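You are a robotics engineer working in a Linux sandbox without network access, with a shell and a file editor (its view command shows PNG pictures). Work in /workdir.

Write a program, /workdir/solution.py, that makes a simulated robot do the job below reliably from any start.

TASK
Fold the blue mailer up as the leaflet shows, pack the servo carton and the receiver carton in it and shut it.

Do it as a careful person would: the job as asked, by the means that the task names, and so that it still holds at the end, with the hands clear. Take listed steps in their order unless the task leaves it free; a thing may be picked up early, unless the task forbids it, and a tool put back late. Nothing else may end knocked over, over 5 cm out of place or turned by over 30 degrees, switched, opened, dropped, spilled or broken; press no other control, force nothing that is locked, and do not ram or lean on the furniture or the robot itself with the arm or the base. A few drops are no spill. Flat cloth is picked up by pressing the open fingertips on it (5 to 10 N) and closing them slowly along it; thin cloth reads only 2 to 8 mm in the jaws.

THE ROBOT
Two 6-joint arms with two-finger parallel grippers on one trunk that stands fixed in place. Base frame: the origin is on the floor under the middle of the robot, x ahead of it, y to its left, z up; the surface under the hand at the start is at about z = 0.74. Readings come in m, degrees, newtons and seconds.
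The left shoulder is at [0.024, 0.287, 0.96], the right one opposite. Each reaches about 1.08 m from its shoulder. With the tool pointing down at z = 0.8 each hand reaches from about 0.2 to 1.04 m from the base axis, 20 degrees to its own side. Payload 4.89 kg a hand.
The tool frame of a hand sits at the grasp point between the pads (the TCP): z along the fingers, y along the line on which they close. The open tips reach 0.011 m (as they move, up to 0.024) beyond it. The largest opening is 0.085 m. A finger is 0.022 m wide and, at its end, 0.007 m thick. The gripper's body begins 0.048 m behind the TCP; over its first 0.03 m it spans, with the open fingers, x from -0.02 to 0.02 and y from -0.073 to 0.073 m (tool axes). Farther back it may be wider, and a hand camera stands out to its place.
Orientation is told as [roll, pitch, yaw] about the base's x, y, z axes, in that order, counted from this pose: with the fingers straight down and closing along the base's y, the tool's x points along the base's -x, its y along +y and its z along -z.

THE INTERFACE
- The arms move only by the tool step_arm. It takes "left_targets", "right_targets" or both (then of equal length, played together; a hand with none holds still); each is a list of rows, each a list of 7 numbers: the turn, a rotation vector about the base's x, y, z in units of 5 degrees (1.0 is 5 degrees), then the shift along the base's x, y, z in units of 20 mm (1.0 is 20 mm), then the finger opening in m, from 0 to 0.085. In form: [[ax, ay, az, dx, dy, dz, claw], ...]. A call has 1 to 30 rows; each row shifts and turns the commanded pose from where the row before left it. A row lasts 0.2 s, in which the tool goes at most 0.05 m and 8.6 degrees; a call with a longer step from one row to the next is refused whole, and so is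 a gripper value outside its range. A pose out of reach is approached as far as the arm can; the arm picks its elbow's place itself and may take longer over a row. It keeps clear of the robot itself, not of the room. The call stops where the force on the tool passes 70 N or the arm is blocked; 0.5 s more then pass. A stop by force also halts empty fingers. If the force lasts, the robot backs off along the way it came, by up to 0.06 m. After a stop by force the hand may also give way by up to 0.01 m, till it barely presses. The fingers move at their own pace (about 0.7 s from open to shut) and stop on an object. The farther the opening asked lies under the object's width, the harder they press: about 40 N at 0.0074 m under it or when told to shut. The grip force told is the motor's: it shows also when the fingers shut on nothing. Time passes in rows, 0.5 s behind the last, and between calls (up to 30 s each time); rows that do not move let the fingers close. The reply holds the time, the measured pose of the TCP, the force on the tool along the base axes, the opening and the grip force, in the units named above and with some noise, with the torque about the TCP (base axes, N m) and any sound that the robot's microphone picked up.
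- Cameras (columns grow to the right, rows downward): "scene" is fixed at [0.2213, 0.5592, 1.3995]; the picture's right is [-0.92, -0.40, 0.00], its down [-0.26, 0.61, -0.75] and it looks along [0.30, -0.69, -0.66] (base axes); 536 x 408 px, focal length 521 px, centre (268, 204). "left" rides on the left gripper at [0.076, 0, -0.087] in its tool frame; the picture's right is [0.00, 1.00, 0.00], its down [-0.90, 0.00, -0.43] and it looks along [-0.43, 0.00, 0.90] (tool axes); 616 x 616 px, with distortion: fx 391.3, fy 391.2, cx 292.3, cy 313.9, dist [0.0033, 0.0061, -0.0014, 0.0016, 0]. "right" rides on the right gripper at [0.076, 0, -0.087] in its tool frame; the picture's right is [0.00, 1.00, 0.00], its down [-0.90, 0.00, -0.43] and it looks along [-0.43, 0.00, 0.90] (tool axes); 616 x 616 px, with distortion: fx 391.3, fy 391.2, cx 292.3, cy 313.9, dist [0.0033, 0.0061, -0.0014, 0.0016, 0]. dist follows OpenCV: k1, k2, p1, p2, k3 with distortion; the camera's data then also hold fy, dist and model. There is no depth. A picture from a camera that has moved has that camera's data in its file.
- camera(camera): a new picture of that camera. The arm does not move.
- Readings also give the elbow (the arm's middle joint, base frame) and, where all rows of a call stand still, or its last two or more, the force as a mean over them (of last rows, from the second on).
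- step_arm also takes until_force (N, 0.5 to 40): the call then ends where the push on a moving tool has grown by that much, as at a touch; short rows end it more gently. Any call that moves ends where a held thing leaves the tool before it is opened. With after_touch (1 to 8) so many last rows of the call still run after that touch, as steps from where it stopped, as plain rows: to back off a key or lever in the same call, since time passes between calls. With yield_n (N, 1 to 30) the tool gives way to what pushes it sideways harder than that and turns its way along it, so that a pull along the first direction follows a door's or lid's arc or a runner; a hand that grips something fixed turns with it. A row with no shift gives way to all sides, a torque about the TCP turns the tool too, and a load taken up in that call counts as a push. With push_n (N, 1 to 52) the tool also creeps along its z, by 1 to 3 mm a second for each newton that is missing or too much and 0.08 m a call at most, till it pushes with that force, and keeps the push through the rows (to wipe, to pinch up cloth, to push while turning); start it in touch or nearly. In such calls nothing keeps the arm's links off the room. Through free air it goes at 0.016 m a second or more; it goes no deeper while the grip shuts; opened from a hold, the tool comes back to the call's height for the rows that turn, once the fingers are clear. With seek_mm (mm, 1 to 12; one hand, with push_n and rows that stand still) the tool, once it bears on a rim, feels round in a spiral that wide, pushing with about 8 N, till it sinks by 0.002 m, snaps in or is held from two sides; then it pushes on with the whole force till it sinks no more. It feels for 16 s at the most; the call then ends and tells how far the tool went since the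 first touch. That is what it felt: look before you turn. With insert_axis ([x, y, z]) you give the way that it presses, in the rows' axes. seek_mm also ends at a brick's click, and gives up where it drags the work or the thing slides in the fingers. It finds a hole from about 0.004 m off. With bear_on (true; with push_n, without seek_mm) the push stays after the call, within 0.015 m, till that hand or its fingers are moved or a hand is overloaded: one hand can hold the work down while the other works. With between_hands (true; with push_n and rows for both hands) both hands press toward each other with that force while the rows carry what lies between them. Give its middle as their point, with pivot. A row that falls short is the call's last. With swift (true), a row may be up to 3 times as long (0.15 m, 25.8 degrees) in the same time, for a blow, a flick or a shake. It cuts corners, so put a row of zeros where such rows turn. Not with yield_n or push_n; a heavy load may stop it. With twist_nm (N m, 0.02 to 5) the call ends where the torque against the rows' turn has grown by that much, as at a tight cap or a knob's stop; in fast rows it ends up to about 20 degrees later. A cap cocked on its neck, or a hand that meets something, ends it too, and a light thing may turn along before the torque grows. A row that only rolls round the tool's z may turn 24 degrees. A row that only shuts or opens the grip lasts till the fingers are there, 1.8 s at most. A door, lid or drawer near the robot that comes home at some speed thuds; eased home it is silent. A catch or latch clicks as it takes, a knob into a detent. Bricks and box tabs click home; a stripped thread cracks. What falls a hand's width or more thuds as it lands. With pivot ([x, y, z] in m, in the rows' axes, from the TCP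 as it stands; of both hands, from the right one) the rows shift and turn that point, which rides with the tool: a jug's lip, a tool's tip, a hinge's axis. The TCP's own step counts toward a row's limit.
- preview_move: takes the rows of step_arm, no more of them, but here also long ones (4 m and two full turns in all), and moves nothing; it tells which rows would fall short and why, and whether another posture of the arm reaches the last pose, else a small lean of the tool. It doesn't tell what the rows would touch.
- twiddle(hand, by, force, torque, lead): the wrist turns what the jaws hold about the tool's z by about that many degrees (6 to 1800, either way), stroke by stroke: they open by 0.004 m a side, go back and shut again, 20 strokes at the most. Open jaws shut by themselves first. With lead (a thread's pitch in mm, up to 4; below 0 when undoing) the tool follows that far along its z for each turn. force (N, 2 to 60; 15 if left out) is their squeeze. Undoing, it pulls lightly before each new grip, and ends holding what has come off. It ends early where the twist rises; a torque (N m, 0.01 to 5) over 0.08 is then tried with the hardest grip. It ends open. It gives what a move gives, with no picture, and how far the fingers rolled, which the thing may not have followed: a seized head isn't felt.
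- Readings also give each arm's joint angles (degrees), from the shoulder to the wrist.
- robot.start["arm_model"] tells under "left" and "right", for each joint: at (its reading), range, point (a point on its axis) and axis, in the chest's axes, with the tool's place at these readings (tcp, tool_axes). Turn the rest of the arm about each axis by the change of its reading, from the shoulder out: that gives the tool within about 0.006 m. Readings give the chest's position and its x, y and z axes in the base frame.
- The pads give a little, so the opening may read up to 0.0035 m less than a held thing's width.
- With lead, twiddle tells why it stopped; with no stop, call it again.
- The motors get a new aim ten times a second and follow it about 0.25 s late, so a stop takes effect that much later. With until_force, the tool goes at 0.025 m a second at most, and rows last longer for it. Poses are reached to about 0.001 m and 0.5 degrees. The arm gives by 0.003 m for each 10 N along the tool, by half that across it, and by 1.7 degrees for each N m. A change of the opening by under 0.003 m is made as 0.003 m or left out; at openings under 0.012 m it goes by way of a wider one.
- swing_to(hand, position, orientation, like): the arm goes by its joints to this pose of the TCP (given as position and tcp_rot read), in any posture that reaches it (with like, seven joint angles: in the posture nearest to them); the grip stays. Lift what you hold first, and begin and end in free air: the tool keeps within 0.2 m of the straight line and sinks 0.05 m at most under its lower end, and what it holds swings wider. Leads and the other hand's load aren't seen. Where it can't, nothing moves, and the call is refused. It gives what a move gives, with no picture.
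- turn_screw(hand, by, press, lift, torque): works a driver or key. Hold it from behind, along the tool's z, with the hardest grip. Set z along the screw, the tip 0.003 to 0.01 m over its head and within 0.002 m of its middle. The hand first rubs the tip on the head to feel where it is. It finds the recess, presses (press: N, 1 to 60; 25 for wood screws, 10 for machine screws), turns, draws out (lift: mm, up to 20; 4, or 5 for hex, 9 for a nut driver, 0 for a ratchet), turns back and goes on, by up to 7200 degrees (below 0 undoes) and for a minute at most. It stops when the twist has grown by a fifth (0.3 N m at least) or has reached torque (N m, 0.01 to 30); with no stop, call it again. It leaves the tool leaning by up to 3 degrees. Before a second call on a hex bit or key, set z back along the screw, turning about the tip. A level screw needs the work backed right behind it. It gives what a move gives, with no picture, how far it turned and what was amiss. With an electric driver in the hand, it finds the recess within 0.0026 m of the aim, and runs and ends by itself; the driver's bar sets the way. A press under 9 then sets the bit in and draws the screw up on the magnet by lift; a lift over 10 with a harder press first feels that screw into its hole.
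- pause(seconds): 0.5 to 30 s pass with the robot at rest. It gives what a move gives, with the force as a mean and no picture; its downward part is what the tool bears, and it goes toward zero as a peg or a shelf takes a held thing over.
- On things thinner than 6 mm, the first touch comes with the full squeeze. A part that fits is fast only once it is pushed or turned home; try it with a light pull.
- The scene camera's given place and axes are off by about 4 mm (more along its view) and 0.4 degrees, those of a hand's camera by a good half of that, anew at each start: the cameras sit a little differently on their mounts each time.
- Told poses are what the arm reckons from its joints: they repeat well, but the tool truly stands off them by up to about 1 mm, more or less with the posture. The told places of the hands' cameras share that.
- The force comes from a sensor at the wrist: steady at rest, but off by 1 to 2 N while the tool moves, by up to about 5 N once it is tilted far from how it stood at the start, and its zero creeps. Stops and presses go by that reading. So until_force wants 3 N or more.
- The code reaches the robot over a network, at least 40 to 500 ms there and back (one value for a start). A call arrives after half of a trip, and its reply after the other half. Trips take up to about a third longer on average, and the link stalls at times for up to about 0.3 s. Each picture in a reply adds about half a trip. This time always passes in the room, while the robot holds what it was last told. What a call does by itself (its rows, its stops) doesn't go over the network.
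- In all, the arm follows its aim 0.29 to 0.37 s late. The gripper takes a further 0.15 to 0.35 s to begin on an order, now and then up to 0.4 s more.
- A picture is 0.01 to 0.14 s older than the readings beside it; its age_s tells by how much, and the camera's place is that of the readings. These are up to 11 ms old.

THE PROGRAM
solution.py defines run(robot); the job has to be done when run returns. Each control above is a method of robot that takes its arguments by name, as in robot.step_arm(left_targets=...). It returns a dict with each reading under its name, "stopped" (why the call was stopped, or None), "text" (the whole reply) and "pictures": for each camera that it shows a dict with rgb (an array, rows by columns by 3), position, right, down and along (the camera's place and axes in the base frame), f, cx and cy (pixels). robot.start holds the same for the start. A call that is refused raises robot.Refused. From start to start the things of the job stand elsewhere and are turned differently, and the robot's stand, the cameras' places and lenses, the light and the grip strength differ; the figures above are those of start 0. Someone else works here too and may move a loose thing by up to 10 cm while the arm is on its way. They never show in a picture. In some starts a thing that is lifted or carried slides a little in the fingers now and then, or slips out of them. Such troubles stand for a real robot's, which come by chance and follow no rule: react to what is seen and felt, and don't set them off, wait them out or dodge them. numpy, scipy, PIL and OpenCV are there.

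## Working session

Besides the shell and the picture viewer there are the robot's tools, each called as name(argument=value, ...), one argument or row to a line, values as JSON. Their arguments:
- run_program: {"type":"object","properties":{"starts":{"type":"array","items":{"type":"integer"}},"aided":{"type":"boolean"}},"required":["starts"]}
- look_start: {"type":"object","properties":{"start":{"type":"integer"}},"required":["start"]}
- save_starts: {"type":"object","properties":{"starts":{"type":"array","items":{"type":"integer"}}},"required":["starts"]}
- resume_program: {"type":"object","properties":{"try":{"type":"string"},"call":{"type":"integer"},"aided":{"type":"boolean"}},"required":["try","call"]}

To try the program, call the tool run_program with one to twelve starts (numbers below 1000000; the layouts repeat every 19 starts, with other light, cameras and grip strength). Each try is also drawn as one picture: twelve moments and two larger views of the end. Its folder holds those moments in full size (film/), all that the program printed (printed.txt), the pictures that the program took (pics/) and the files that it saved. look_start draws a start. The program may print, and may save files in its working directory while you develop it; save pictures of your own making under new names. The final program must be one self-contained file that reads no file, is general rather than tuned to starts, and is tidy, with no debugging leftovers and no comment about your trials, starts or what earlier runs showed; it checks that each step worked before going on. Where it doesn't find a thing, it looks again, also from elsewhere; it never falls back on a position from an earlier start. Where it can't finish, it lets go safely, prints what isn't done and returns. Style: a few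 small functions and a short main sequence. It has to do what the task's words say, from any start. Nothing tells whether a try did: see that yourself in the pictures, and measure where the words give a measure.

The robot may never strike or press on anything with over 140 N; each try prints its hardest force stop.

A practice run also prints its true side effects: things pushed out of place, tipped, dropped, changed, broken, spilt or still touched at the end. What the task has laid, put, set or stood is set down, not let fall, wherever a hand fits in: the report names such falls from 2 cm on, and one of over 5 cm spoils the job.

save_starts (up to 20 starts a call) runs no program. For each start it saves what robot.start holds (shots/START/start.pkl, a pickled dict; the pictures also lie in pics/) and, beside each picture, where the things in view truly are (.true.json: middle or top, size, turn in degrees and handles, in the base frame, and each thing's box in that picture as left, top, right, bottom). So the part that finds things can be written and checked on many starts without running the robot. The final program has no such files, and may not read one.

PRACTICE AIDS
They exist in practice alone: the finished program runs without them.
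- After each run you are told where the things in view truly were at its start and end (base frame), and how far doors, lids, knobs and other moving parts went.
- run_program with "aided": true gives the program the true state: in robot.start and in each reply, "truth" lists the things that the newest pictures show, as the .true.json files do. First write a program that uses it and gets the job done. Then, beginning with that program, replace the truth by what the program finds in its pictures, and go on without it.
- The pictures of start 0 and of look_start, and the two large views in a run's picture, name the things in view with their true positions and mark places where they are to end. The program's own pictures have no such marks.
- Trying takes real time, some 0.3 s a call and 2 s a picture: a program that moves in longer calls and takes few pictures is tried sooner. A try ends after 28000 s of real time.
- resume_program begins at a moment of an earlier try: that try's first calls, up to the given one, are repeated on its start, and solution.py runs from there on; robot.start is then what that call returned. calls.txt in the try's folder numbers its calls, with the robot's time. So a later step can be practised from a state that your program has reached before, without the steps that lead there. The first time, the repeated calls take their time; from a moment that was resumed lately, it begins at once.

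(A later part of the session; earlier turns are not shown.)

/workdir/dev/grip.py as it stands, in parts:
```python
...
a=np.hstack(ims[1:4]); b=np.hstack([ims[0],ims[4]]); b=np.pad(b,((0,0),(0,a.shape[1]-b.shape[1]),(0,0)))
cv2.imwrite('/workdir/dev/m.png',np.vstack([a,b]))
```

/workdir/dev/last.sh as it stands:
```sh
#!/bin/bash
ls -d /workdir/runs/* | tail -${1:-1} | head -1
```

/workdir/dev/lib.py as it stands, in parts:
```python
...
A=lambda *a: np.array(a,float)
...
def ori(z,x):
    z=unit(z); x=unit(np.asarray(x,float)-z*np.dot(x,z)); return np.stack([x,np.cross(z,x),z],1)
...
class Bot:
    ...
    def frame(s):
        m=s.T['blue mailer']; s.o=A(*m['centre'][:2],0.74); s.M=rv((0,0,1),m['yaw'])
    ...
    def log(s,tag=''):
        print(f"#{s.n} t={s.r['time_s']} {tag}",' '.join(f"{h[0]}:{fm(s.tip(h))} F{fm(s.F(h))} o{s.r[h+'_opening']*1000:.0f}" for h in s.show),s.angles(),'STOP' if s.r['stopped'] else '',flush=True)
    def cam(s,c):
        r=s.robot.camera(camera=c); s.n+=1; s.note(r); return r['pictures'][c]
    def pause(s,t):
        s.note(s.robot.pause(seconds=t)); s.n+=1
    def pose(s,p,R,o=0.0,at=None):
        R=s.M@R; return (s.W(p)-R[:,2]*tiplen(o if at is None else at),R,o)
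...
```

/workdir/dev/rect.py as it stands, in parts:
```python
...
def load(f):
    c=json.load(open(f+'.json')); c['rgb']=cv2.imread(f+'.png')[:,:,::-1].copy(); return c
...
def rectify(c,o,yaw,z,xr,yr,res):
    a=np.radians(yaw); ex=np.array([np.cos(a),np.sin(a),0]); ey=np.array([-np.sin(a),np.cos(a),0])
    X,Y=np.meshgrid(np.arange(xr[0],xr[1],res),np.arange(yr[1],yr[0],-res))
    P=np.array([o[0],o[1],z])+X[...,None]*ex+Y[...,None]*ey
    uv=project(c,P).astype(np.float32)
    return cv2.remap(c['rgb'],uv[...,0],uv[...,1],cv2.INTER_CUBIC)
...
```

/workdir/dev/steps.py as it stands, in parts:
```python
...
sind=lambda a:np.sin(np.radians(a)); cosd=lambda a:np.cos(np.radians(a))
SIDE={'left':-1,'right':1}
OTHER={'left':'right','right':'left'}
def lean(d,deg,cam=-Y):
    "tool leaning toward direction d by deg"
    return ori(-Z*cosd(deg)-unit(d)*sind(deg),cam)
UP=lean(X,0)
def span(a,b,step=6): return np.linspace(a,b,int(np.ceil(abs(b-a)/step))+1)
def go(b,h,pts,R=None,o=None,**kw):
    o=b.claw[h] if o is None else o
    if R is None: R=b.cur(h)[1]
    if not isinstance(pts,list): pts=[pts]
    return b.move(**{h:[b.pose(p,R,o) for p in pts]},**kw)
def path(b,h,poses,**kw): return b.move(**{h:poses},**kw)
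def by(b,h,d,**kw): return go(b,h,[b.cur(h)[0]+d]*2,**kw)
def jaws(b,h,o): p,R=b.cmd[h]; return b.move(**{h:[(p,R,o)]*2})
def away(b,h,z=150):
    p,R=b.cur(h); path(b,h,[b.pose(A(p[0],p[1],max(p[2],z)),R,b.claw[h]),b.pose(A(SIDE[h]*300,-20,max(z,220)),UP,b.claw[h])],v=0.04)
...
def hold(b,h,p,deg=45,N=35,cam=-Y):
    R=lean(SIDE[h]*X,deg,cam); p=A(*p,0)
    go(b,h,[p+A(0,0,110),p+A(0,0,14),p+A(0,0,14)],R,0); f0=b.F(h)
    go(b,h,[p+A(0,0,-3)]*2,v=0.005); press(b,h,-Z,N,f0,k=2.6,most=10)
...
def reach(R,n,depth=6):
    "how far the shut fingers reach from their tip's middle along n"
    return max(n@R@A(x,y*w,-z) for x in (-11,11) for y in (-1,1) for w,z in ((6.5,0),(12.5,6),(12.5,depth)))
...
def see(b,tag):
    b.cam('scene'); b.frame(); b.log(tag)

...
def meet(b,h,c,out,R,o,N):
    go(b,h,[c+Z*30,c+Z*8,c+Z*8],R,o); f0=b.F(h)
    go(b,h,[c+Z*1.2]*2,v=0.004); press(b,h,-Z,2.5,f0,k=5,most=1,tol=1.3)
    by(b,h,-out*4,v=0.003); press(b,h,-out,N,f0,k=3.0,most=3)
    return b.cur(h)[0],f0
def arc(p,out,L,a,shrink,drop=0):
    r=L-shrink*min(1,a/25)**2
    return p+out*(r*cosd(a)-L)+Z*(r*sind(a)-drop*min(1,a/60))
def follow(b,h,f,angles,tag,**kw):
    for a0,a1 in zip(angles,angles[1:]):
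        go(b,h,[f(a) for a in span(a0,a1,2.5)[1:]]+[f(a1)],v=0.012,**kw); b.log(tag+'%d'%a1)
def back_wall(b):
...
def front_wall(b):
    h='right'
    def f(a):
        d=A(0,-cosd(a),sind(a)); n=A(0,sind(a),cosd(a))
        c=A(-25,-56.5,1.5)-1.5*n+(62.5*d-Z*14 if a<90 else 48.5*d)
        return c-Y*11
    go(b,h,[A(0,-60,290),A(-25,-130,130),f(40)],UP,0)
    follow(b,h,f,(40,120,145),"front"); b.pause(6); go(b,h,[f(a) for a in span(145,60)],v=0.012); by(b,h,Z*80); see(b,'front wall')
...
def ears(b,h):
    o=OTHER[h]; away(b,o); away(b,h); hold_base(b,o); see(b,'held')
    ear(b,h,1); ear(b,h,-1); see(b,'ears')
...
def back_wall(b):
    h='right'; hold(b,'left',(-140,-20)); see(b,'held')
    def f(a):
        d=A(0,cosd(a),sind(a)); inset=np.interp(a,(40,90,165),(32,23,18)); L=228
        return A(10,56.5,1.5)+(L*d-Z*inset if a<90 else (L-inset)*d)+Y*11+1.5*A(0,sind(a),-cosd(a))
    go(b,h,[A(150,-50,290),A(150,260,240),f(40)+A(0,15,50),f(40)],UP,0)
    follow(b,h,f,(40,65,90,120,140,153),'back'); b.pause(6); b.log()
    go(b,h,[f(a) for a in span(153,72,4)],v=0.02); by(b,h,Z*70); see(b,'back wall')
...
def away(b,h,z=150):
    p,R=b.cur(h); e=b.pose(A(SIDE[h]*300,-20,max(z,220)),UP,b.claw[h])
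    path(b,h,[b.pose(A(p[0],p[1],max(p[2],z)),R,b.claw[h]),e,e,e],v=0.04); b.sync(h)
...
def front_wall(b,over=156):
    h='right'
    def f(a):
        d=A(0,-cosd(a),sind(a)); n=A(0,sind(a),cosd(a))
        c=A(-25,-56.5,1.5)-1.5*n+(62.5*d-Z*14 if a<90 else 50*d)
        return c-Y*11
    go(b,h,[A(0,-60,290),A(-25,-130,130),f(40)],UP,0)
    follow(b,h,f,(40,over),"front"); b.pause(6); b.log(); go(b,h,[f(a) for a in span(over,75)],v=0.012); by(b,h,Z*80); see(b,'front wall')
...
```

```bash
cd /workdir; d=$(sh dev/last.sh); echo $d; cat $d/log.txt; tail -2 $d/calls.txt
```

```text
/workdir/runs/034_start1
#1 t=100.5 start r:(35.6,-74.8,92.9) F(0.5,0.5,0.1) o50 F=50 B=41 |M0,0,1 y-89 t0 
#5 t=107.2 held r:(34.7,-75.4,93.1) F(0.6,0.4,0.1) o50 F=50 B=41 |M0,0,2 y-89 t0 
#9 t=127.4 back135 r:(-15.2,-76.9,150.8) F(0.3,0.9,0.9) o0 F=50 B=130 lid=7 Ltop=2 |M-1,0,2 y-89 t0 
#10 t=130.4 slid r:(-15.9,35.6,38.8) F(0.3,0.5,2.4) o0 F=50 B=132 Ltop=2 |M-1,0,2 y-89 t0 
#11 t=133.2 press156 r:(-15.8,28.3,31.2) F(0.8,7.6,14.7) o0 F=50 B=143 Lbe=-12 Ltop=2 Rbe=-12 |M-1,0,1 y-89 t0 
#12 t=139.9  r:(-15.8,26.4,28.4) F(0.7,3.7,10.1) o0 F=50 B=148 Lbe=-27 Ltop=2 Rbe=-27 |M-1,0,1 y-89 t0 
#16 t=150.1 back wall r:(-14.4,117.7,269.9) F(0.1,0.3,-0.5) o0 F=50 B=86 lid=2 Lbe=-11 Ltop=2 |M0,0,2 y-89 t0 
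#19 t=165.8 front156 r:(-24.9,-22.8,31.1) F(2.7,-10.9,16.4) o0 F=145 B=85 Lfe=-16 Lbe=-11 Ltop=2 Rfe=-16 |M0,3,1 y-88 t0 
#20 t=172.4  r:(-24.9,-20.7,28.6) F(1.2,-5.2,10.7) o0 F=149 B=85 Lfe=-28 Lbe=-11 Ltop=2 Rfe=-28 |M0,4,1 y-88 t0 
#23 t=177.9 front wall r:(-25.8,-87.2,128.4) F(0.2,-0.2,-0.1) o0 F=88 B=85 Lfe=-13 Lbe=-11 Ltop=2 Rfe=-13 |M0,0,2 y-88 t0 
#29 t=192.6 held r:(300.4,-17.6,221.4) F(0.5,0.1,0.1) o0 F=84 B=85 Lfe=-13 Lbe=-11 Rfe=-13 |M0,0,1 y-88 t0 
#31 t=201.3 ear90 r:(102.4,22.6,25.3) F(1.1,1.5,-1.3) o0 F=84 B=92 Lfe=-13 Lbe=-11 Rfe=-13 |M0,1,1 y-88 t0 
#32 t=204.3 ear155 r:(69.0,31.9,18.9) F(1.2,1.2,-1.7) o0 F=84 B=80 Lfe=-13 Lbe=-11 Rfe=-13 |M0,1,1 y-88 t0 
#34 t=213.0 back120 r:(85.9,22.8,16.4) F(0.5,1.5,-2.0) o0 F=83 B=79 Lfe=-13 Lbe=-11 Rfe=-13 |M0,1,1 y-88 t0 
#35 t=215.4 back65 r:(118.8,30.2,14.7) F(-0.9,1.5,-1.6) o0 F=83 B=79 Lfe=-13 Lbe=-11 Rfe=-13 |M0,1,1 y-88 t0 
#36 t=217.1 ear done r:(168.8,30.5,74.8) F(-0.1,1.3,-2.3) o0 F=83 B=79 Lfe=-13 Lbe=-11 Rfe=-13 |M0,1,1 y-88 t0 
#38 t=224.8 ear90 r:(102.0,-22.3,24.9) F(1.3,1.5,-1.7) o0 F=83 B=79 Lfe=-13 Lbe=-11 Rfe=85 |M0,1,1 y-88 t0 
#39 t=227.8 ear155 r:(70.5,-28.8,18.6) F(0.6,2.3,-1.6) o0 F=83 B=79 Lfe=-13 Lbe=-11 Rfe=147 |M0,1,1 y-88 t0 
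#41 t=236.5 back120 r:(88.2,-20.5,16.4) F(-0.3,1.6,-1.5) o0 F=83 B=79 Lfe=-13 Lbe=-11 Rfe=112 |M0,1,1 y-88 t0 
#42 t=239.0 back65 r:(118.3,-29.2,14.3) F(-0.3,2.1,-1.6) o0 F=83 B=79 Lfe=-13 Lbe=-11 Rfe=87 |M-1,1,1 y-88 t0 
#43 t=240.6 ear done r:(168.0,-29.1,74.8) F(-0.2,1.8,-2.7) o0 F=83 B=79 Lfe=-13 Lbe=-11 Rfe=87 |M0,2,1 y-88 t0 
#44 t=240.6 ears r:(167.9,-31.1,74.8) F(-0.2,1.8,-2.7) o0 F=83 B=79 Lfe=-13 Lbe=-11 Rfe=87 |M0,0,1 y-88 t0 
#50 t=256.7 held l:(-299.1,-20.2,218.4) F(-0.1,0.4,-0.2) o0 F=83 B=79 Lfe=-13 Lbe=-11 Rfe=87 |M0,0,1 y-88 t0 
#52 t=266.2 ear90 l:(-102.1,21.5,24.4) F(-0.7,0.3,1.2) o0 F=83 B=92 Lfe=-13 Lbe=87 Rfe=87 |M0,0,1 y-88 t0 
#53 t=269.3 ear155 l:(-69.1,31.1,18.6) F(-1.3,-1.1,1.2) o0 F=83 B=81 Lfe=-13 Lbe=145 Rfe=87 |M0,0,1 y-88 t0 
#55 t=278.1 back120 l:(-85.0,21.8,16.2) F(0.0,0.2,0.9) o0 F=83 B=80 Lfe=-13 Lbe=112 Rfe=87 |M0,0,1 y-88 t0 
#56 t=280.5 back65 l:(-117.9,29.3,14.8) F(-0.1,-0.8,0.9) o0 F=83 B=80 Lfe=-13 Lbe=86 Rfe=87 |M0,0,1 y-88 t0 
#57 t=283.1 ear done l:(-168.1,29.7,73.6) F(-0.0,-0.7,0.3) o0 F=83 B=80 Lfe=-13 Lbe=86 Rfe=87 |M0,0,1 y-88 t0 
#59 t=291.6 ear90 l:(-101.0,-23.9,24.6) F(-2.0,-0.2,0.4) o0 F=84 B=80 Lfe=86 Lbe=86 Rfe=87 |M0,0,1 y-88 t0 
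#60 t=294.7 ear155 l:(-69.2,-30.9,18.3) F(-1.7,0.7,0.2) o0 F=83 B=80 Lfe=153 Lbe=86 Rfe=87 |M0,0,1 y-88 t0 
#62 t=303.4 back120 l:(-87.0,-22.7,15.9) F(-0.6,0.1,0.2) o0 F=82 B=80 Lfe=117 Lbe=86 Rfe=87 |M0,1,1 y-88 t0 
#63 t=305.8 back65 l:(-117.4,-30.0,13.9) F(0.0,0.2,0.3) o0 F=82 B=80 Lfe=90 Lbe=86 Rfe=87 |M0,1,1 y-88 t0 
#64 t=307.4 ear done l:(-167.7,-31.2,74.0) F(0.4,0.3,0.3) o0 F=82 B=80 Lfe=90 Lbe=86 Rfe=87 |M0,1,1 y-88 t0 
#65 t=307.4 ears l:(-167.8,-32.2,74.0) F(0.4,0.3,0.3) o0 F=82 B=80 Lfe=90 Lbe=86 Rfe=87 Rbe=86 |M0,0,1 y-88 t0 
#73 t=319.7 met l:(-185.9,-0.9,2.6) F(-7.4,0.9,2.9) o86 F=82 B=80 Lfe=90 Lbe=86 Rfe=87 Rbe=86 |M0,0,1 y-88 t0 
#74 t=321.5 pry8 l:(-184.1,-0.8,18.9) F(-7.0,1.0,-0.3) o85 F=82 B=80 Lfe=90 Lbe=86 Lout=2 Ltop=6 Lin=6 Rfe=87 Rbe=86 |M0,0,1 y-88 t0 
#75 t=323.4 pry16 l:(-177.9,-1.1,36.1) F(-6.1,1.3,0.5) o85 F=82 B=80 Lfe=90 Lbe=86 Lout=3 Ltop=13 Lin=13 Rfe=87 Rbe=86 |M0,0,1 y-88 t0 
#76 t=325.2 pry25 l:(-165.6,-0.9,52.6) F(-4.7,1.2,1.1) o85 F=82 B=80 Lfe=90 Lbe=86 Lout=3 Ltop=28 Lin=16 Rfe=87 Rbe=86 |M0,0,1 y-88 t0 
#77 t=327.0 pry35 l:(-154.4,-1.1,71.1) F(-3.0,-0.3,0.4) o85 F=82 B=80 Lfe=90 Lbe=86 Lout=12 Ltop=31 Lin=16 Rfe=87 Rbe=86 |M0,0,1 y-88 t0 
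#80 t=333.0 let go l:(-179.3,-0.7,111.4) F(-0.2,0.0,-0.3) o85 F=82 B=80 Lfe=90 Lbe=86 Ltop=12 Lin=2 Rfe=87 Rbe=86 |M0,0,1 y-88 t0 
#81 t=335.2 low l:(-274.0,-6.8,2.8) F(-1.1,0.7,-0.1) o60 F=82 B=80 Lfe=90 Lbe=86 Ltop=12 Lin=2 Rfe=87 Rbe=86 |M0,0,1 y-88 t0 
#82 t=337.2 up20 l:(-258.3,-6.8,29.7) F(-3.6,0.2,0.0) o60 F=82 B=80 Lfe=90 Lbe=86 Lout=2 Ltop=26 Lin=12 Rfe=87 Rbe=86 |M0,0,1 y-88 t0 
#83 t=339.3 up35 l:(-240.3,-6.8,55.2) F(-1.9,1.0,-0.5) o60 F=82 B=80 Lfe=90 Lbe=86 Lout=11 Ltop=34 Lin=15 Rfe=87 Rbe=86 |M0,0,1 y-88 t0 
#84 t=341.9 up60 l:(-202.3,-7.0,86.2) F(-2.2,-0.3,-0.8) o60 F=82 B=80 Lfe=90 Lbe=86 Lout=30 Ltop=42 Lin=16 Rfe=87 Rbe=86 |M0,0,1 y-88 t0 
#85 t=344.7 up90 l:(-142.2,-6.9,102.2) F(-2.1,-0.2,0.5) o60 F=82 B=80 Lfe=90 Lbe=86 Lout=61 Ltop=47 Lin=15 Rfe=87 Rbe=86 |M0,0,1 y-88 t0 
#86 t=346.3 over l:(-127.2,-6.5,99.9) F(-1.6,1.1,1.4) o60 F=82 B=80 Lfe=90 Lbe=86 Lout=68 Ltop=49 Lin=14 Rfe=87 Rbe=86 |M0,0,1 y-88 t0 
#87 t=347.7 over l:(-112.3,-6.4,96.1) F(-1.8,0.1,0.9) o60 F=82 B=80 Lfe=90 Lbe=86 Lout=76 Ltop=52 Lin=14 Rfe=87 Rbe=86 |M0,0,1 y-88 t0 
#88 t=349.6 over l:(-90.0,-6.5,76.3) F(-0.7,0.5,1.3) o60 F=82 B=80 Lfe=90 Lbe=88 Lout=86 Ltop=70 Lin=14 Rfe=87 Rbe=86 |M0,0,1 y-88 t0 
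#89 t=351.0 over l:(-86.1,-6.4,66.6) F(-1.3,1.4,2.6) o60 F=82 B=81 Lfe=90 Lbe=91 Lout=88 Ltop=76 Lin=17 Rfe=87 Rbe=86 |M0,0,1 y-88 t0 
#90 t=352.5 over l:(-82.6,-6.2,51.1) F(-0.8,0.4,2.8) o54 F=82 B=81 Lfe=90 Lbe=93 Lout=89 Ltop=78 Lin=36 Rfe=87 Rbe=86 |M0,0,1 y-88 t0 
#91 t=353.9 over l:(-83.5,-6.5,34.4) F(-0.0,-0.6,1.7) o45 F=82 B=81 Lfe=90 Lbe=89 Lout=88 Ltop=77 Lin=60 Rfe=87 Rbe=86 |M0,0,1 y-88 t0 
#92 t=355.4 over l:(-86.5,-6.3,22.0) F(1.9,1.6,0.2) o30 F=82 B=81 Lfe=89 Lbe=89 Lout=89 Ltop=75 Lin=81 Rfe=87 Rbe=86 |M0,0,1 y-88 t0 
#93 t=356.6 over l:(-91.0,-6.4,18.5) F(1.1,0.9,2.0) o19 F=82 B=82 Lfe=89 Lbe=89 Lout=89 Ltop=75 Lin=94 Rfe=87 Rbe=86 |M0,0,1 y-88 t0 
#94 t=357.8 over l:(-94.9,-6.5,18.3) F(-0.9,-1.0,1.5) o10 F=82 B=82 Lfe=90 Lbe=90 Lout=90 Ltop=69 Lin=111 Rfe=87 Rbe=86 |M0,0,1 y-88 t0 
#95 t=359.5 pinched l:(-94.9,-6.5,18.3) F(-0.8,2.4,1.8) o9 F=82 B=82 Lfe=90 Lbe=90 Lout=90 Ltop=69 Lin=111 Rfe=87 Rbe=86 |M0,0,1 y-88 t0 
#98 t=363.0 rolled l:(-95.0,-6.6,98.2) F(-0.5,0.2,-0.6) o30 F=82 B=82 Lfe=88 Lbe=86 Lout=51 Ltop=42 Lin=60 Rfe=87 |M0,0,1 y-88 t0 
146 363.0 s step_arm
147 363.2 s camera
```

```bash
cd /workdir; cat > solution.py <<'E'
import sys; sys.path.insert(0,'/workdir/dev')
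from steps import *
def run(robot):
    b=Bot(robot); b.verbose=False; b.show=('left',); b.cam('left'); b.frame(); b.log('start')
    h='left'; b.claw[h]=0.008
    for i in range(6): by(b,h,-Z*2,v=0.004); b.log('down')
    b.cam('left')
    jaws(b,h,0.0); b.log('hard')
    for i in range(3): by(b,h,-Z*2,v=0.004); b.log('down')
    jaws(b,h,0.03); b.pause(1); b.log('open'); b.cam('left')
E
```

```text
(no output)
```

resume_program(
  try="034_start1",
  call=143,
  aided=true,
)

```text
start 1: the program ran to its end; ended at 376 s after 15 calls; force stops 0; side effects: spares box is still touched; spares box left inner is still touched; picture: runs/035_start1/film.png
truly, at the start (base frame, m): blue mailer middle [0.58, -0.047, 0.741], turned -93.0 degrees; servo carton middle [0.626, 0.366, 0.749], turned -173.0 degrees; blue mailer inside top [0.584, -0.047, 0.743], turned -93.0 degrees; receiver carton middle [0.716, -0.247, 0.748], turned 23.0 degrees; blue mailer right inner wall middle [0.568, -0.245, 0.741], turned to 0.0 degrees (shut 90.0, open 0.0); blue mailer right wall top middle [0.57, -0.211, 0.741], turned to 0.0 degrees (shut 90.0, open 0.0); blue mailer right outer wall middle [0.572, -0.176, 0.741], turned to -0.0 degrees (shut 90.0, open 0.0); blue mailer right back ear middle [0.66, -0.172, 0.741], turned to 0.0 degrees (shut 90.0, open 0.0); blue mailer right front ear middle [0.487, -0.161, 0.741], turned to -0.0 degrees (shut 90.0, open 0.0); blue mailer left inner wall middle [0.592, 0.152, 0.741], turned to 0.0 degrees (shut 90.0, open 0.0); blue mailer right lid wing middle [0.748, -0.167, 0.741], turned to 0.0 degrees (shut 90.0, open 0.0); blue mailer left wall top middle [0.59, 0.118, 0.741], turned to 0.0 degrees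 (shut 90.0, open 0.0); blue mailer back wall middle [0.668, -0.052, 0.741], turned to -0.0 degrees (shut 90.0, open 0.0); blue mailer left outer wall middle [0.588, 0.083, 0.741], turned to -0.0 degrees (shut 90.0, open 0.0); blue mailer front wall middle [0.493, -0.041, 0.741], turned to 0.0 degrees (shut 90.0, open 0.0); blue mailer left front ear middle [0.501, 0.078, 0.741], turned to -0.0 degrees (shut 90.0, open 0.0)
truly, at the end (base frame, m): blue mailer middle [0.564, 0.023, 0.741], turned -88.0 degrees; servo carton middle [0.626, 0.366, 0.749], turned -173.0 degrees; blue mailer inside top [0.568, 0.023, 0.743], turned -88.0 degrees; blue mailer left outer wall middle [0.561, 0.122, 0.773], turned to 89.2 degrees (shut 90.0, open 0.0); blue mailer left inner wall middle [0.562, 0.11, 0.777], turned to 101.9 degrees (shut 90.0, open 0.0); blue mailer left front ear middle [0.526, 0.117, 0.775], turned to 89.4 degrees (shut 90.0, open 0.0); blue mailer left wall top middle [0.561, 0.119, 0.806], turned to 67.3 degrees (shut 90.0, open 0.0); blue mailer front wall middle [0.504, 0.022, 0.772], turned to 82.5 degrees (shut 90.0, open 0.0); blue mailer right front ear middle [0.531, -0.074, 0.775], turned to 86.7 degrees (shut 90.0, open 0.0); blue mailer back wall middle [0.625, 0.025, 0.773], turned to 82.5 degrees (shut 90.0, open 0.0); blue mailer right back ear middle [0.603, -0.072, 0.775], turned to 85.6 degrees (shut 90.0, open 0.0); blue mailer right outer wall middle [0.568, -0.107, 0.742], turned to 0.1 degrees (shut 90.0, open 0.0); blue mailer left lid wing middle [0.632, 0.136, 0.859], turned to 0.8 degrees (shut 90.0, open 0.0); blue mailer lid middle [0.635, 0.026, 0.859], turned to 0.7 degrees (shut 90.0, open 0.0); blue mailer tuck flap middle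 [0.645, 0.026, 0.941], turned to 0.9 degrees (shut 90.0, open 0.0); leaflet middle [0.972, -0.094, 0.873], turned -97.0 degrees
truly, parts that move: blue mailer right inner wall turns from 90 (shut) to 0 (open) degrees: 0 at the start, 0 to 0 on the way, -0 at the end; blue mailer right wall top turns from 90 (shut) to 0 (open) degrees: 0 at the start, 0 to 0 on the way, 0 at the end; blue mailer right outer wall turns from 90 (shut) to 0 (open) degrees: -0 at the start, -0 to 0.2 on the way, 0.1 at the end; blue mailer right back ear turns from 90 (shut) to 0 (open) degrees: 0 at the start, -26.7 to 146.5 on the way, 85.6 at the end; blue mailer right front ear turns from 90 (shut) to 0 (open) degrees: -0 at the start, -28 to 147.3 on the way, 86.7 at the end; blue mailer left inner wall turns from 90 (shut) to 0 (open) degrees: 0 at the start, 0 to 110.6 on the way, 101.9 at the end; blue mailer right lid wing turns from 90 (shut) to 0 (open) degrees: 0 at the start, 0 to 0.1 on the way, 0.1 at the end; blue mailer left wall top turns from 90 (shut) to 0 (open) degrees: 0 at the start, 0 to 78 on the way, 67.3 at the end
```

```bash
cd /workdir; d=$(sh dev/last.sh); echo $d; cat $d/log.txt; tail -2 $d/calls.txt; ls $d/pics
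```

```text
/workdir/runs/035_start1
#1 t=357.8 start l:(-94.9,-6.6,18.2) F(-0.9,-1.0,1.5) o10 F=82 B=82 Lfe=90 Lbe=90 Lout=90 Ltop=69 Lin=111 Rfe=87 Rbe=86 |M0,0,1 y-88 t0 
#2 t=360.0 down l:(-94.9,-6.2,17.6) F(-1.1,0.6,3.8) o9 F=82 B=82 Lfe=90 Lbe=90 Lout=90 Ltop=70 Lin=111 Rfe=87 Rbe=86 |M0,0,1 y-88 t0 
#3 t=361.2 down l:(-94.9,-6.3,16.2) F(-1.1,-0.1,5.4) o10 F=82 B=82 Lfe=90 Lbe=90 Lout=90 Ltop=70 Lin=111 Rfe=87 Rbe=86 |M0,0,1 y-88 t0 
#4 t=362.5 down l:(-95.1,-6.4,14.3) F(-1.9,-0.0,5.0) o10 F=82 B=82 Lfe=90 Lbe=90 Lout=90 Ltop=70 Lin=111 Rfe=87 Rbe=86 |M0,0,1 y-88 t0 
#5 t=363.7 down l:(-95.0,-6.2,11.9) F(-1.5,-0.1,5.6) o10 F=82 B=82 Lfe=90 Lbe=90 Lout=90 Ltop=70 Lin=111 Rfe=87 Rbe=86 |M0,0,1 y-88 t0 
#6 t=365.0 down l:(-94.8,-6.4,10.3) F(-1.9,-0.4,5.8) o10 F=82 B=82 Lfe=90 Lbe=90 Lout=90 Ltop=70 Lin=110 Rfe=87 Rbe=86 |M0,0,1 y-88 t0 
#7 t=366.2 down l:(-95.0,-6.2,8.3) F(-1.7,-0.4,5.8) o10 F=82 B=82 Lfe=90 Lbe=90 Lout=90 Ltop=70 Lin=110 Rfe=87 Rbe=86 |M0,0,1 y-88 t0 
#9 t=367.9 hard l:(-95.0,-6.2,8.0) F(-1.7,0.6,6.1) o9 F=82 B=82 Lfe=90 Lbe=90 Lout=90 Ltop=70 Lin=110 Rfe=87 Rbe=86 |M0,0,1 y-88 t0 
#10 t=369.2 down l:(-95.0,-6.3,8.0) F(-1.9,-0.2,9.0) o9 F=82 B=82 Lfe=90 Lbe=90 Lout=90 Ltop=70 Lin=110 Rfe=87 Rbe=86 |M0,0,1 y-88 t0 
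#11 t=370.4 down l:(-95.0,-6.3,8.0) F(-3.0,-2.2,15.4) o9 F=82 B=82 Lfe=90 Lbe=90 Lout=90 Ltop=70 Lin=110 Rfe=87 Rbe=86 |M0,0,1 y-88 t0 
#12 t=371.6 down l:(-95.0,-6.2,7.9) F(-3.5,-3.7,20.0) o9 F=82 B=82 Lfe=90 Lbe=90 Lout=90 Ltop=70 Lin=110 Rfe=87 Rbe=86 |M0,0,1 y-88 t0 
#14 t=375.8 open l:(-94.9,-6.2,8.6) F(-0.5,-0.4,0.2) o30 F=82 B=82 Lfe=89 Lbe=89 Lout=89 Ltop=67 Lin=102 Rfe=87 Rbe=86 |M0,0,1 y-88 t0 
157 375.8 s pause
158 376.0 s camera
183_left.json
183_left.png
190_left.json
190_left.png
198_left.json
198_left.png
```

```bash
cd /workdir; cat >> dev/steps.py <<'E'
def hold_base(b,h): hold(b,h,(SIDE[h]*30,-7),20,cam=SIDE[h]*X)
def ear(b,h,sy,over=155):
    s=SIDE[h]
    def f(a,z):
        d=A(s*cosd(a),-sy*sind(a),0); n=A(-s*sind(a),-sy*cosd(a),0)
        tilt=np.interp(a,(0,155),(10,-20 if sy>0 else 0))*sy
        R=ori(-(s*X*sind(50)+Z*cosd(50)+Y*np.tan(np.radians(tilt))),-Y)
        c=A(s*95,sy*56.5,z)+34*d
        return b.pose(c-n*(1.5+reach(R,n)),R,0)
    g=lambda a:f(a,np.interp(a,(70,155),(26,18)))
    p,R,o=g(-55); path(b,h,[(p+A(0,0,0.1)+b.M@X*s*0.08,R,0),(p+b.M@X*s*0.04,R,0),(p,R,0)])
    path(b,h,[g(a) for a in span(-55,over,8)],v=0.012)
    b.pause(5); b.log('ear')
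    path(b,h,[f(a,np.interp(a,(100,155),(14,18))) for a in span(over,65,8)],v=0.012)
    by(b,h,s*X*50+Z*60); b.log('ear done')
def side_pry(b,h,N=7,shrink=8,upto=(0,35)):
    out=SIDE[h]*X; R=lean(out,3,-Y); c=out*(228+4-42.5)
    go(b,h,c+Z*120,R,0.085)
    p,f0=meet(b,h,c,out,R,0.085,N)
    follow(b,h,lambda a:arc(p,out,129.8,a,shrink),upto,'pry'); b.pause(2)
    by(b,h,out*25,v=0.008); by(b,h,Z*40); b.log('let go')
def roll(b,h):
    s=SIDE[h]; y=-3
    def back(x,z,o=60): return b.pose(A(s*(x+12.5+o/2),y,z),UP,o/1000)
    def pad(x,z,o): return b.pose(A(s*(x+o/2),y,z),UP,o/1000)
    def up(a):
        r=np.interp(a,(7,30),(129,121))
        return back(98.2+r*cosd(a)+1.5*sind(a),max(3,1.5+r*sind(a)-np.interp(a,(7,30,60),(14,15,20))))
    path(b,h,[back(240,60),back(240,3),back(232,3)])
    path(b,h,[up(a) for a in span(7,90,4)]+[back(85,100),back(70,96),pad(70,87,60),pad(60,76,60)],v=0.012); b.log('up')
    for P in ([pad(56,66,60),pad(56,50,54)],[pad(62,34,44)],[pad(72,22,30)],[pad(82,18,19)],[pad(91,18,8)]):
        path(b,h,P+[P[-1]],v=0.008); b.log('over')
    jaws(b,h,0); b.log('pinched'); by(b,h,-Z*6,v=0.004); b.log('down')
    jaws(b,h,0.03); b.pause(1); b.log('open')
E
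cat > solution.py <<'E'
import sys; sys.path.insert(0,'/workdir/dev')
from steps import *
def run(robot):
    b=Bot(robot); b.verbose=False; b.show=('right',); see(b,'start')
    back_wall(b,163); front_wall(b,161); ears(b,'right'); b.show=('left',); ears(b,'left'); side_pry(b,'left'); roll(b,'left')
E
```

```text
(no output)
```

resume_program(
  try="028_start1",
  call=49,
  aided=true,
)

```text
start 1: the program ran to its end; ended at 338 s after 78 calls; force stops 0; side effects: spares box is still touched; picture: runs/036_start1/film.png
truly, at the start (base frame, m): blue mailer middle [0.58, -0.047, 0.741], turned -93.0 degrees; servo carton middle [0.626, 0.366, 0.749], turned -173.0 degrees; blue mailer inside top [0.584, -0.047, 0.743], turned -93.0 degrees; receiver carton middle [0.716, -0.247, 0.748], turned 23.0 degrees; blue mailer right inner wall middle [0.568, -0.245, 0.741], turned to 0.0 degrees (shut 90.0, open 0.0); blue mailer right wall top middle [0.57, -0.211, 0.741], turned to 0.0 degrees (shut 90.0, open 0.0); blue mailer right outer wall middle [0.572, -0.176, 0.741], turned to -0.0 degrees (shut 90.0, open 0.0); blue mailer right back ear middle [0.66, -0.172, 0.741], turned to 0.0 degrees (shut 90.0, open 0.0); blue mailer right front ear middle [0.487, -0.161, 0.741], turned to -0.0 degrees (shut 90.0, open 0.0); blue mailer left inner wall middle [0.592, 0.152, 0.741], turned to 0.0 degrees (shut 90.0, open 0.0); blue mailer right lid wing middle [0.748, -0.167, 0.741], turned to 0.0 degrees (shut 90.0, open 0.0); blue mailer left wall top middle [0.59, 0.118, 0.741], turned to 0.0 degrees (shut 90.0, open 0.0); blue mailer back wall middle [0.668, -0.052, 0.741], turned to -0.0 degrees (shut 90.0, open 0.0); blue mailer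 left outer wall middle [0.588, 0.083, 0.741], turned to -0.0 degrees (shut 90.0, open 0.0); blue mailer front wall middle [0.493, -0.041, 0.741], turned to 0.0 degrees (shut 90.0, open 0.0); blue mailer left front ear middle [0.501, 0.078, 0.741], turned to -0.0 degrees (shut 90.0, open 0.0)
truly, at the end (base frame, m): blue mailer middle [0.565, 0.022, 0.741], turned -89.0 degrees; servo carton middle [0.626, 0.366, 0.749], turned -173.0 degrees; blue mailer inside top [0.569, 0.022, 0.743], turned -89.0 degrees; receiver carton middle [0.716, -0.247, 0.748], turned 23.0 degrees; blue mailer left inner wall middle [0.562, 0.114, 0.775], turned to 98.1 degrees (shut 90.0, open 0.0); blue mailer left outer wall middle [0.562, 0.121, 0.773], turned to 89.6 degrees (shut 90.0, open 0.0); blue mailer left wall top middle [0.562, 0.117, 0.805], turned to 81.1 degrees (shut 90.0, open 0.0); blue mailer left front ear middle [0.53, 0.116, 0.773], turned to 89.5 degrees (shut 90.0, open 0.0); blue mailer left back ear middle [0.595, 0.118, 0.773], turned to 89.5 degrees (shut 90.0, open 0.0); blue mailer right front ear middle [0.535, -0.074, 0.773], turned to 89.7 degrees (shut 90.0, open 0.0); blue mailer front wall middle [0.507, 0.021, 0.773], turned to 87.7 degrees (shut 90.0, open 0.0); blue mailer right back ear middle [0.6, -0.073, 0.773], turned to 86.3 degrees (shut 90.0, open 0.0); blue mailer back wall middle [0.623, 0.024, 0.773], turned to 87.7 degrees (shut 90.0, open 0.0); blue mailer right outer wall middle [0.568, -0.108, 0.742], turned to 0.1 degrees (shut 90.0, open 0.0); blue mailer left lid wing middle [0.622, 0.134, 0.86], turned to 0.9 degrees (shut 90.0, open 0.0); blue mailer lid middle [0.625, 0.024, 0.859], turned to 0.7 degrees (shut 90.0, open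 0.0)
truly, parts that move: blue mailer right inner wall turns from 90 (shut) to 0 (open) degrees: 0 at the start, 0 to 0 on the way, -0 at the end; blue mailer right wall top turns from 90 (shut) to 0 (open) degrees: 0 at the start, 0 to 0 on the way, -0 at the end; blue mailer right outer wall turns from 90 (shut) to 0 (open) degrees: -0 at the start, -0 to 0.2 on the way, 0.1 at the end; blue mailer right back ear turns from 90 (shut) to 0 (open) degrees: 0 at the start, -48.5 to 147.8 on the way, 86.3 at the end; blue mailer right front ear turns from 90 (shut) to 0 (open) degrees: -0 at the start, -47.3 to 153.1 on the way, 89.7 at the end; blue mailer left inner wall turns from 90 (shut) to 0 (open) degrees: 0 at the start, 0 to 109.6 on the way, 98.1 at the end; blue mailer right lid wing turns from 90 (shut) to 0 (open) degrees: 0 at the start, 0 to 0.1 on the way, 0.1 at the end; blue mailer left wall top turns from 90 (shut) to 0 (open) degrees: 0 at the start, 0 to 90.4 on the way, 81.1 at the end
```

```bash
cd /workdir; d=$(sh dev/last.sh); echo $d; cat $d/log.txt; tail -2 $d/calls.txt
```

```text
/workdir/runs/036_start1
#1 t=100.5 start r:(35.6,-74.8,92.9) F(0.5,0.5,0.1) o50 F=50 B=41 |M0,0,1 y-89 t0 
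#5 t=107.2 held r:(34.7,-75.4,93.1) F(0.6,0.4,0.1) o50 F=50 B=41 |M0,0,2 y-89 t0 
#9 t=127.4 back135 r:(-15.2,-76.9,150.8) F(0.3,0.9,0.9) o0 F=50 B=130 lid=7 Ltop=2 |M-1,0,2 y-89 t0 
#10 t=130.4 slid r:(-15.9,35.6,38.8) F(0.3,0.5,2.4) o0 F=50 B=132 Ltop=2 |M-1,0,2 y-89 t0 
#11 t=133.8 press163 r:(-15.7,26.8,29.3) F(1.8,8.1,22.5) o0 F=50 B=146 Lbe=-18 Ltop=2 Rbe=-18 |M-1,0,1 y-89 t0 
#12 t=140.5  r:(-15.8,23.5,23.7) F(1.5,2.2,12.2) o0 F=50 B=154 Lbe=-48 Ltop=2 Rbe=-48 |M-1,0,1 y-89 t0 
#16 t=150.9 back wall r:(-14.1,117.3,269.8) F(0.5,-0.1,-0.5) o0 F=50 B=91 lid=2 Lbe=-22 Ltop=2 |M0,0,2 y-89 t0 
#19 t=166.9 front161 r:(-25.0,-21.5,29.5) F(2.2,-12.5,21.0) o0 F=147 B=90 lid=2 Lfe=-21 Lbe=-22 Ltop=2 Rfe=-21 |M0,3,1 y-88 t0 
#20 t=173.6  r:(-25.1,-18.3,24.8) F(0.5,-3.7,9.3) o0 F=153 B=90 Lfe=-47 Lbe=-22 Ltop=2 Rfe=-47 Rbe=-22 |M0,4,1 y-88 t0 
#23 t=179.3 front wall r:(-25.8,-87.1,128.5) F(-0.0,-0.3,-0.6) o0 F=90 B=90 Lfe=-22 Lbe=-22 Ltop=2 Rfe=-22 |M0,0,2 y-88 t0 
#29 t=194.0 held r:(301.2,-13.4,221.5) F(-0.2,0.0,-0.2) o0 F=90 B=89 Lfe=-22 Lbe=-22 Rfe=-22 Rbe=-22 |M0,0,1 y-89 t0 
#32 t=210.0 ear r:(69.1,31.1,18.2) F(1.3,1.3,-1.4) o0 F=90 B=84 Lfe=-22 Lbe=-22 Rfe=-22 Rbe=148 |M1,1,1 y-89 t0 
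#34 t=215.1 ear done r:(169.0,30.0,74.5) F(-0.3,1.4,-2.0) o0 F=90 B=84 Lfe=-22 Lbe=-22 Rbe=86 |M1,1,1 y-89 t0 
#37 t=230.3 ear r:(70.1,-30.8,18.2) F(0.5,2.4,-1.5) o0 F=85 B=84 Lfe=-22 Lbe=-22 Rfe=153 Rbe=86 |M1,1,1 y-89 t0 
#39 t=235.3 ear done r:(168.2,-29.8,74.0) F(-0.2,1.7,-2.0) o0 F=84 B=84 Lfe=-22 Lbe=-22 Rfe=90 Rbe=86 |M1,1,1 y-89 t0 
#40 t=235.3 ears r:(167.2,-30.8,74.0) F(-0.2,1.7,-2.0) o0 F=84 B=84 Lfe=-22 Lbe=-22 Rfe=90 Rbe=86 |M0,0,1 y-89 t0 
#46 t=251.4 held l:(-298.5,-20.3,220.2) F(0.2,0.4,-0.5) o0 F=84 B=84 Lfe=-22 Lbe=-22 Rfe=90 Rbe=86 |M0,0,1 y-89 t0 
#49 t=268.4 ear l:(-69.9,32.7,17.9) F(-0.6,-0.5,0.1) o0 F=84 B=83 Lfe=-22 Lbe=148 Rfe=90 Rbe=86 |M0,1,1 y-89 t0 
#51 t=273.5 ear done l:(-169.1,30.4,74.1) F(0.0,0.0,0.0) o0 F=84 B=83 Lfe=-22 Lbe=87 Rfe=90 Rbe=86 |M0,1,1 y-89 t0 
#54 t=288.6 ear l:(-70.3,-29.4,17.9) F(-1.1,0.6,0.9) o0 F=87 B=83 Lfe=150 Lbe=87 Rfe=90 Rbe=86 |M0,1,1 y-89 t0 
#56 t=293.7 ear done l:(-167.7,-28.7,74.2) F(-0.6,-0.8,0.6) o0 F=85 B=83 Lfe=88 Lbe=87 Rfe=90 Rbe=86 |M0,1,1 y-89 t0 
#57 t=293.7 ears l:(-167.7,-29.7,74.2) F(-0.6,-0.8,0.6) o0 F=85 B=83 Lfe=88 Lbe=87 Rfe=90 Rbe=86 |M0,0,1 y-89 t0 
#64 t=307.3 pry35 l:(-153.4,1.0,70.9) F(-2.8,1.7,0.1) o85 F=85 B=83 Lfe=88 Lbe=87 Lout=12 Ltop=33 Lin=15 Rfe=90 Rbe=86 |M0,0,1 y-89 t0 
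#67 t=313.3 let go l:(-177.2,0.1,111.5) F(-0.7,0.2,-1.2) o85 F=85 B=83 Lfe=88 Lbe=87 Ltop=13 Lin=2 Rfe=90 Rbe=86 |M0,0,1 y-88 t0 
#69 t=322.4 up l:(-90.2,-2.9,76.9) F(-2.1,0.7,1.7) o61 F=85 B=83 Lfe=90 Lbe=90 Lout=90 Ltop=60 Lin=14 Rfe=90 Rbe=86 |M0,1,1 y-88 t0 
#70 t=324.2 over l:(-83.0,-2.6,51.1) F(-1.5,1.0,2.9) o55 F=85 B=83 Lfe=90 Lbe=90 Lout=90 Ltop=84 Lin=29 Rfe=90 Rbe=86 |M0,1,1 y-88 t0 
#71 t=325.7 over l:(-83.9,-2.5,34.6) F(0.1,1.1,2.0) o44 F=85 B=84 Lfe=90 Lbe=90 Lout=90 Ltop=88 Lin=49 Rfe=90 Rbe=86 |M0,1,1 y-88 t0 
#72 t=327.1 over l:(-86.9,-2.8,22.6) F(0.6,-0.8,1.5) o30 F=85 B=84 Lfe=90 Lbe=90 Lout=90 Ltop=90 Lin=66 Rfe=90 Rbe=86 |M0,1,1 y-88 t0 
#73 t=329.1 over l:(-88.9,-2.5,21.1) F(5.4,-1.9,6.3) o21 F=85 B=84 Lfe=89 Lbe=89 Lout=89 Ltop=88 Lin=77 Rfe=90 Rbe=86 |M0,1,1 y-88 t0 
#74 t=330.4 over l:(-92.0,-2.5,21.6) F(7.7,-2.4,8.0) o15 F=85 B=84 Lfe=89 Lbe=89 Lout=89 Ltop=73 Lin=100 Rfe=90 Rbe=86 |M0,1,1 y-88 t0 
#75 t=332.3 pinched l:(-94.7,-2.5,21.2) F(1.0,-2.1,9.1) o9 F=85 B=84 Lfe=90 Lbe=90 Lout=90 Ltop=70 Lin=110 Rfe=90 Rbe=86 |M0,1,1 y-88 t0 
   >> ['heard: click, click']
#76 t=333.7 down l:(-94.7,-2.2,19.7) F(-0.9,-3.8,19.5) o10 F=87 B=86 Lfe=90 Lbe=90 Lout=90 Ltop=81 Lin=99 Rfe=90 Rbe=86 |M0,1,1 y-89 t0 
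#78 t=337.9 open l:(-95.1,-2.2,20.1) F(-0.5,0.0,0.1) o30 F=88 B=88 Lfe=90 Lbe=90 Lout=90 Ltop=81 Lin=98 Rfe=90 Rbe=86 |M0,1,1 y-89 t0 
126 336.2 s step_arm
127 337.9 s pause
```

```bash
cd /workdir; cat >> dev/steps.py <<'E'
def roll(b,h):
    s=SIDE[h]; y=-3
    def back(x,z,o=60): return b.pose(A(s*(x+12.5+o/2),y,z),UP,o/1000)
    def pad(x,z,o): return b.pose(A(s*(x+o/2),y,z),UP,o/1000)
    def up(a):
        r=np.interp(a,(7,30),(129,121))
        return back(98.2+r*cosd(a)+1.5*sind(a),max(3,1.5+r*sind(a)-np.interp(a,(7,30,60),(14,15,20))))
    path(b,h,[back(240,60),back(240,3),back(232,3)])
    path(b,h,[up(a) for a in span(7,90,4)]+[back(85,100),back(70,96),pad(70,87,60),pad(60,76,60)],v=0.012); b.log('up')
    for P in ([pad(56,66,60),pad(56,50,54),pad(62,34,44)],[pad(72,24,30)],[pad(82,22,19)],[pad(91,22,8)]):
        path(b,h,P+[P[-1]],v=0.008); b.log('over')
    jaws(b,h,0); b.log('pinched')
    for i in range(4):
        r=by(b,h,-Z*4,v=0.004); b.log('down')
        if 'click' in r['text']: break
    jaws(b,h,0.03); b.pause(1); b.log('open')
def side(b,h):
    o=OTHER[h]; away(b,o); away(b,h); hold_base(b,o); see(b,'held'); side_pry(b,h); roll(b,h)
E
cat > solution.py <<'E'
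import sys; sys.path.insert(0,'/workdir/dev')
from steps import *
def run(robot):
    b=Bot(robot); b.verbose=False; b.show=('right',); see(b,'start')
    side(b,'right'); away(b,'left'); away(b,'right'); see(b,'end'); b.cam('right')
E
python - <<'E'
import sys; sys.path.insert(0,'/workdir/dev')
from rect import *
c=load('/workdir/runs/002_start3/pics/022_right')
im=rectify(c,[0.494,0.077],134,0.743,(-0.16,0.16),(0.10,0.30),1/3000)[:,:,::-1].copy()
im=np.clip(im*1.5,0,255).astype(np.uint8)
for x in range(-150,160,10):
    if x%50==0: cv2.putText(im,str(x),(int((x+160)*3)-12,12),0,0.4,(0,0,0),1)
    for y in range(100,300,10): cv2.circle(im,(int((x+160)*3),int((300-y)*3)),1,(0,0,255),-1)
for y in range(100,300,20): cv2.putText(im,str(y),(0,int((300-y)*3)+4),0,0.4,(0,0,0),1)
cv2.imwrite('/workdir/dev/m.png',im)
E
```

```text
(no output)
```

resume_program(
  try="036_start1",
  call=127,
  aided=true,
)

```text
start 1: the program ran to its end; ended at 412 s after 35 calls; force stops 0; side effects: none; picture: runs/037_start1/film.png
truly, at the start (base frame, m): blue mailer middle [0.58, -0.047, 0.741], turned -93.0 degrees; servo carton middle [0.626, 0.366, 0.749], turned -173.0 degrees; blue mailer inside top [0.584, -0.047, 0.743], turned -93.0 degrees; receiver carton middle [0.716, -0.247, 0.748], turned 23.0 degrees; blue mailer right inner wall middle [0.568, -0.245, 0.741], turned to 0.0 degrees (shut 90.0, open 0.0); blue mailer right wall top middle [0.57, -0.211, 0.741], turned to 0.0 degrees (shut 90.0, open 0.0); blue mailer right outer wall middle [0.572, -0.176, 0.741], turned to -0.0 degrees (shut 90.0, open 0.0); blue mailer right back ear middle [0.66, -0.172, 0.741], turned to 0.0 degrees (shut 90.0, open 0.0); blue mailer right front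 ear middle [0.487, -0.161, 0.741], turned to -0.0 degrees (shut 90.0, open 0.0); blue mailer left inner wall middle [0.592, 0.152, 0.741], turned to 0.0 degrees (shut 90.0, open 0.0); blue mailer right lid wing middle [0.748, -0.167, 0.741], turned to 0.0 degrees (shut 90.0, open 0.0); blue mailer left wall top middle [0.59, 0.118, 0.741], turned to 0.0 degrees (shut 90.0, open 0.0); blue mailer back wall middle [0.668, -0.052, 0.741], turned to -0.0 degrees (shut 90.0, open 0.0); blue mailer left outer wall middle [0.588, 0.083, 0.741], turned to -0.0 degrees (shut 90.0, open 0.0); blue mailer front wall middle [0.493, -0.041, 0.741], turned to 0.0 degrees (shut 90.0, open 0.0); blue mailer left front ear middle [0.501, 0.078, 0.741], turned to -0.0 degrees (shut 90.0, open 0.0)
truly, at the end (base frame, m): blue mailer middle [0.565, 0.022, 0.741], turned -89.0 degrees; servo carton middle [0.626, 0.366, 0.749], turned -173.0 degrees; blue mailer inside top [0.569, 0.022, 0.743], turned -89.0 degrees; receiver carton middle [0.716, -0.247, 0.748], turned 23.0 degrees; blue mailer left lid wing middle [0.62, 0.133, 0.86], turned to 0.8 degrees (shut 90.0, open 0.0); blue mailer right lid wing middle [0.624, -0.087, 0.86], turned to 0.1 degrees (shut 90.0, open 0.0); blue mailer right inner wall middle [0.569, -0.177, 0.747], turned to -0.3 degrees (shut 90.0, open 0.0); blue mailer left wall top middle [0.563, 0.117, 0.805], turned to 81.1 degrees (shut 90.0, open 0.0); blue mailer right wall top middle [0.569, -0.143, 0.742], turned to 7.9 degrees (shut 90.0, open 0.0); blue mailer left outer wall middle [0.563, 0.12, 0.773], turned to 89.6 degrees (shut 90.0, open 0.0); blue mailer left front ear middle [0.533, 0.116, 0.771], turned to 89.5 degrees (shut 90.0, open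 0.0); blue mailer right front ear middle [0.537, -0.074, 0.771], turned to 89.8 degrees (shut 90.0, open 0.0); blue mailer left inner wall middle [0.564, 0.113, 0.775], turned to 98.2 degrees (shut 90.0, open 0.0); blue mailer right outer wall middle [0.568, -0.108, 0.742], turned to 0.0 degrees (shut 90.0, open 0.0); blue mailer right back ear middle [0.599, -0.074, 0.772], turned to 86.4 degrees (shut 90.0, open 0.0); blue mailer left back ear middle [0.595, 0.117, 0.772], turned to 89.5 degrees (shut 90.0, open 0.0)
truly, parts that move: blue mailer right inner wall turns from 90 (shut) to 0 (open) degrees: 0 at the start, -0.9 to 0 on the way, -0.3 at the end; blue mailer right wall top turns from 90 (shut) to 0 (open) degrees: 0 at the start, 0 to 7.9 on the way, 7.9 at the end; blue mailer right outer wall turns from 90 (shut) to 0 (open) degrees: -0 at the start, -0 to 0.2 on the way, 0 at the end; blue mailer right back ear turns from 90 (shut) to 0 (open) degrees: 0 at the start, -48.5 to 147.8 on the way, 86.4 at the end; blue mailer right front ear turns from 90 (shut) to 0 (open) degrees: -0 at the start, -47.3 to 153.1 on the way, 89.8 at the end; blue mailer left inner wall turns from 90 (shut) to 0 (open) degrees: 0 at the start, 0 to 109.6 on the way, 98.2 at the end; blue mailer right lid wing turns from 90 (shut) to 0 (open) degrees: 0 at the start, 0 to 0.1 on the way, 0.1 at the end; blue mailer left wall top turns from 90 (shut) to 0 (open) degrees: 0 at the start, 0 to 90.4 on the way, 81.1 at the end
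```

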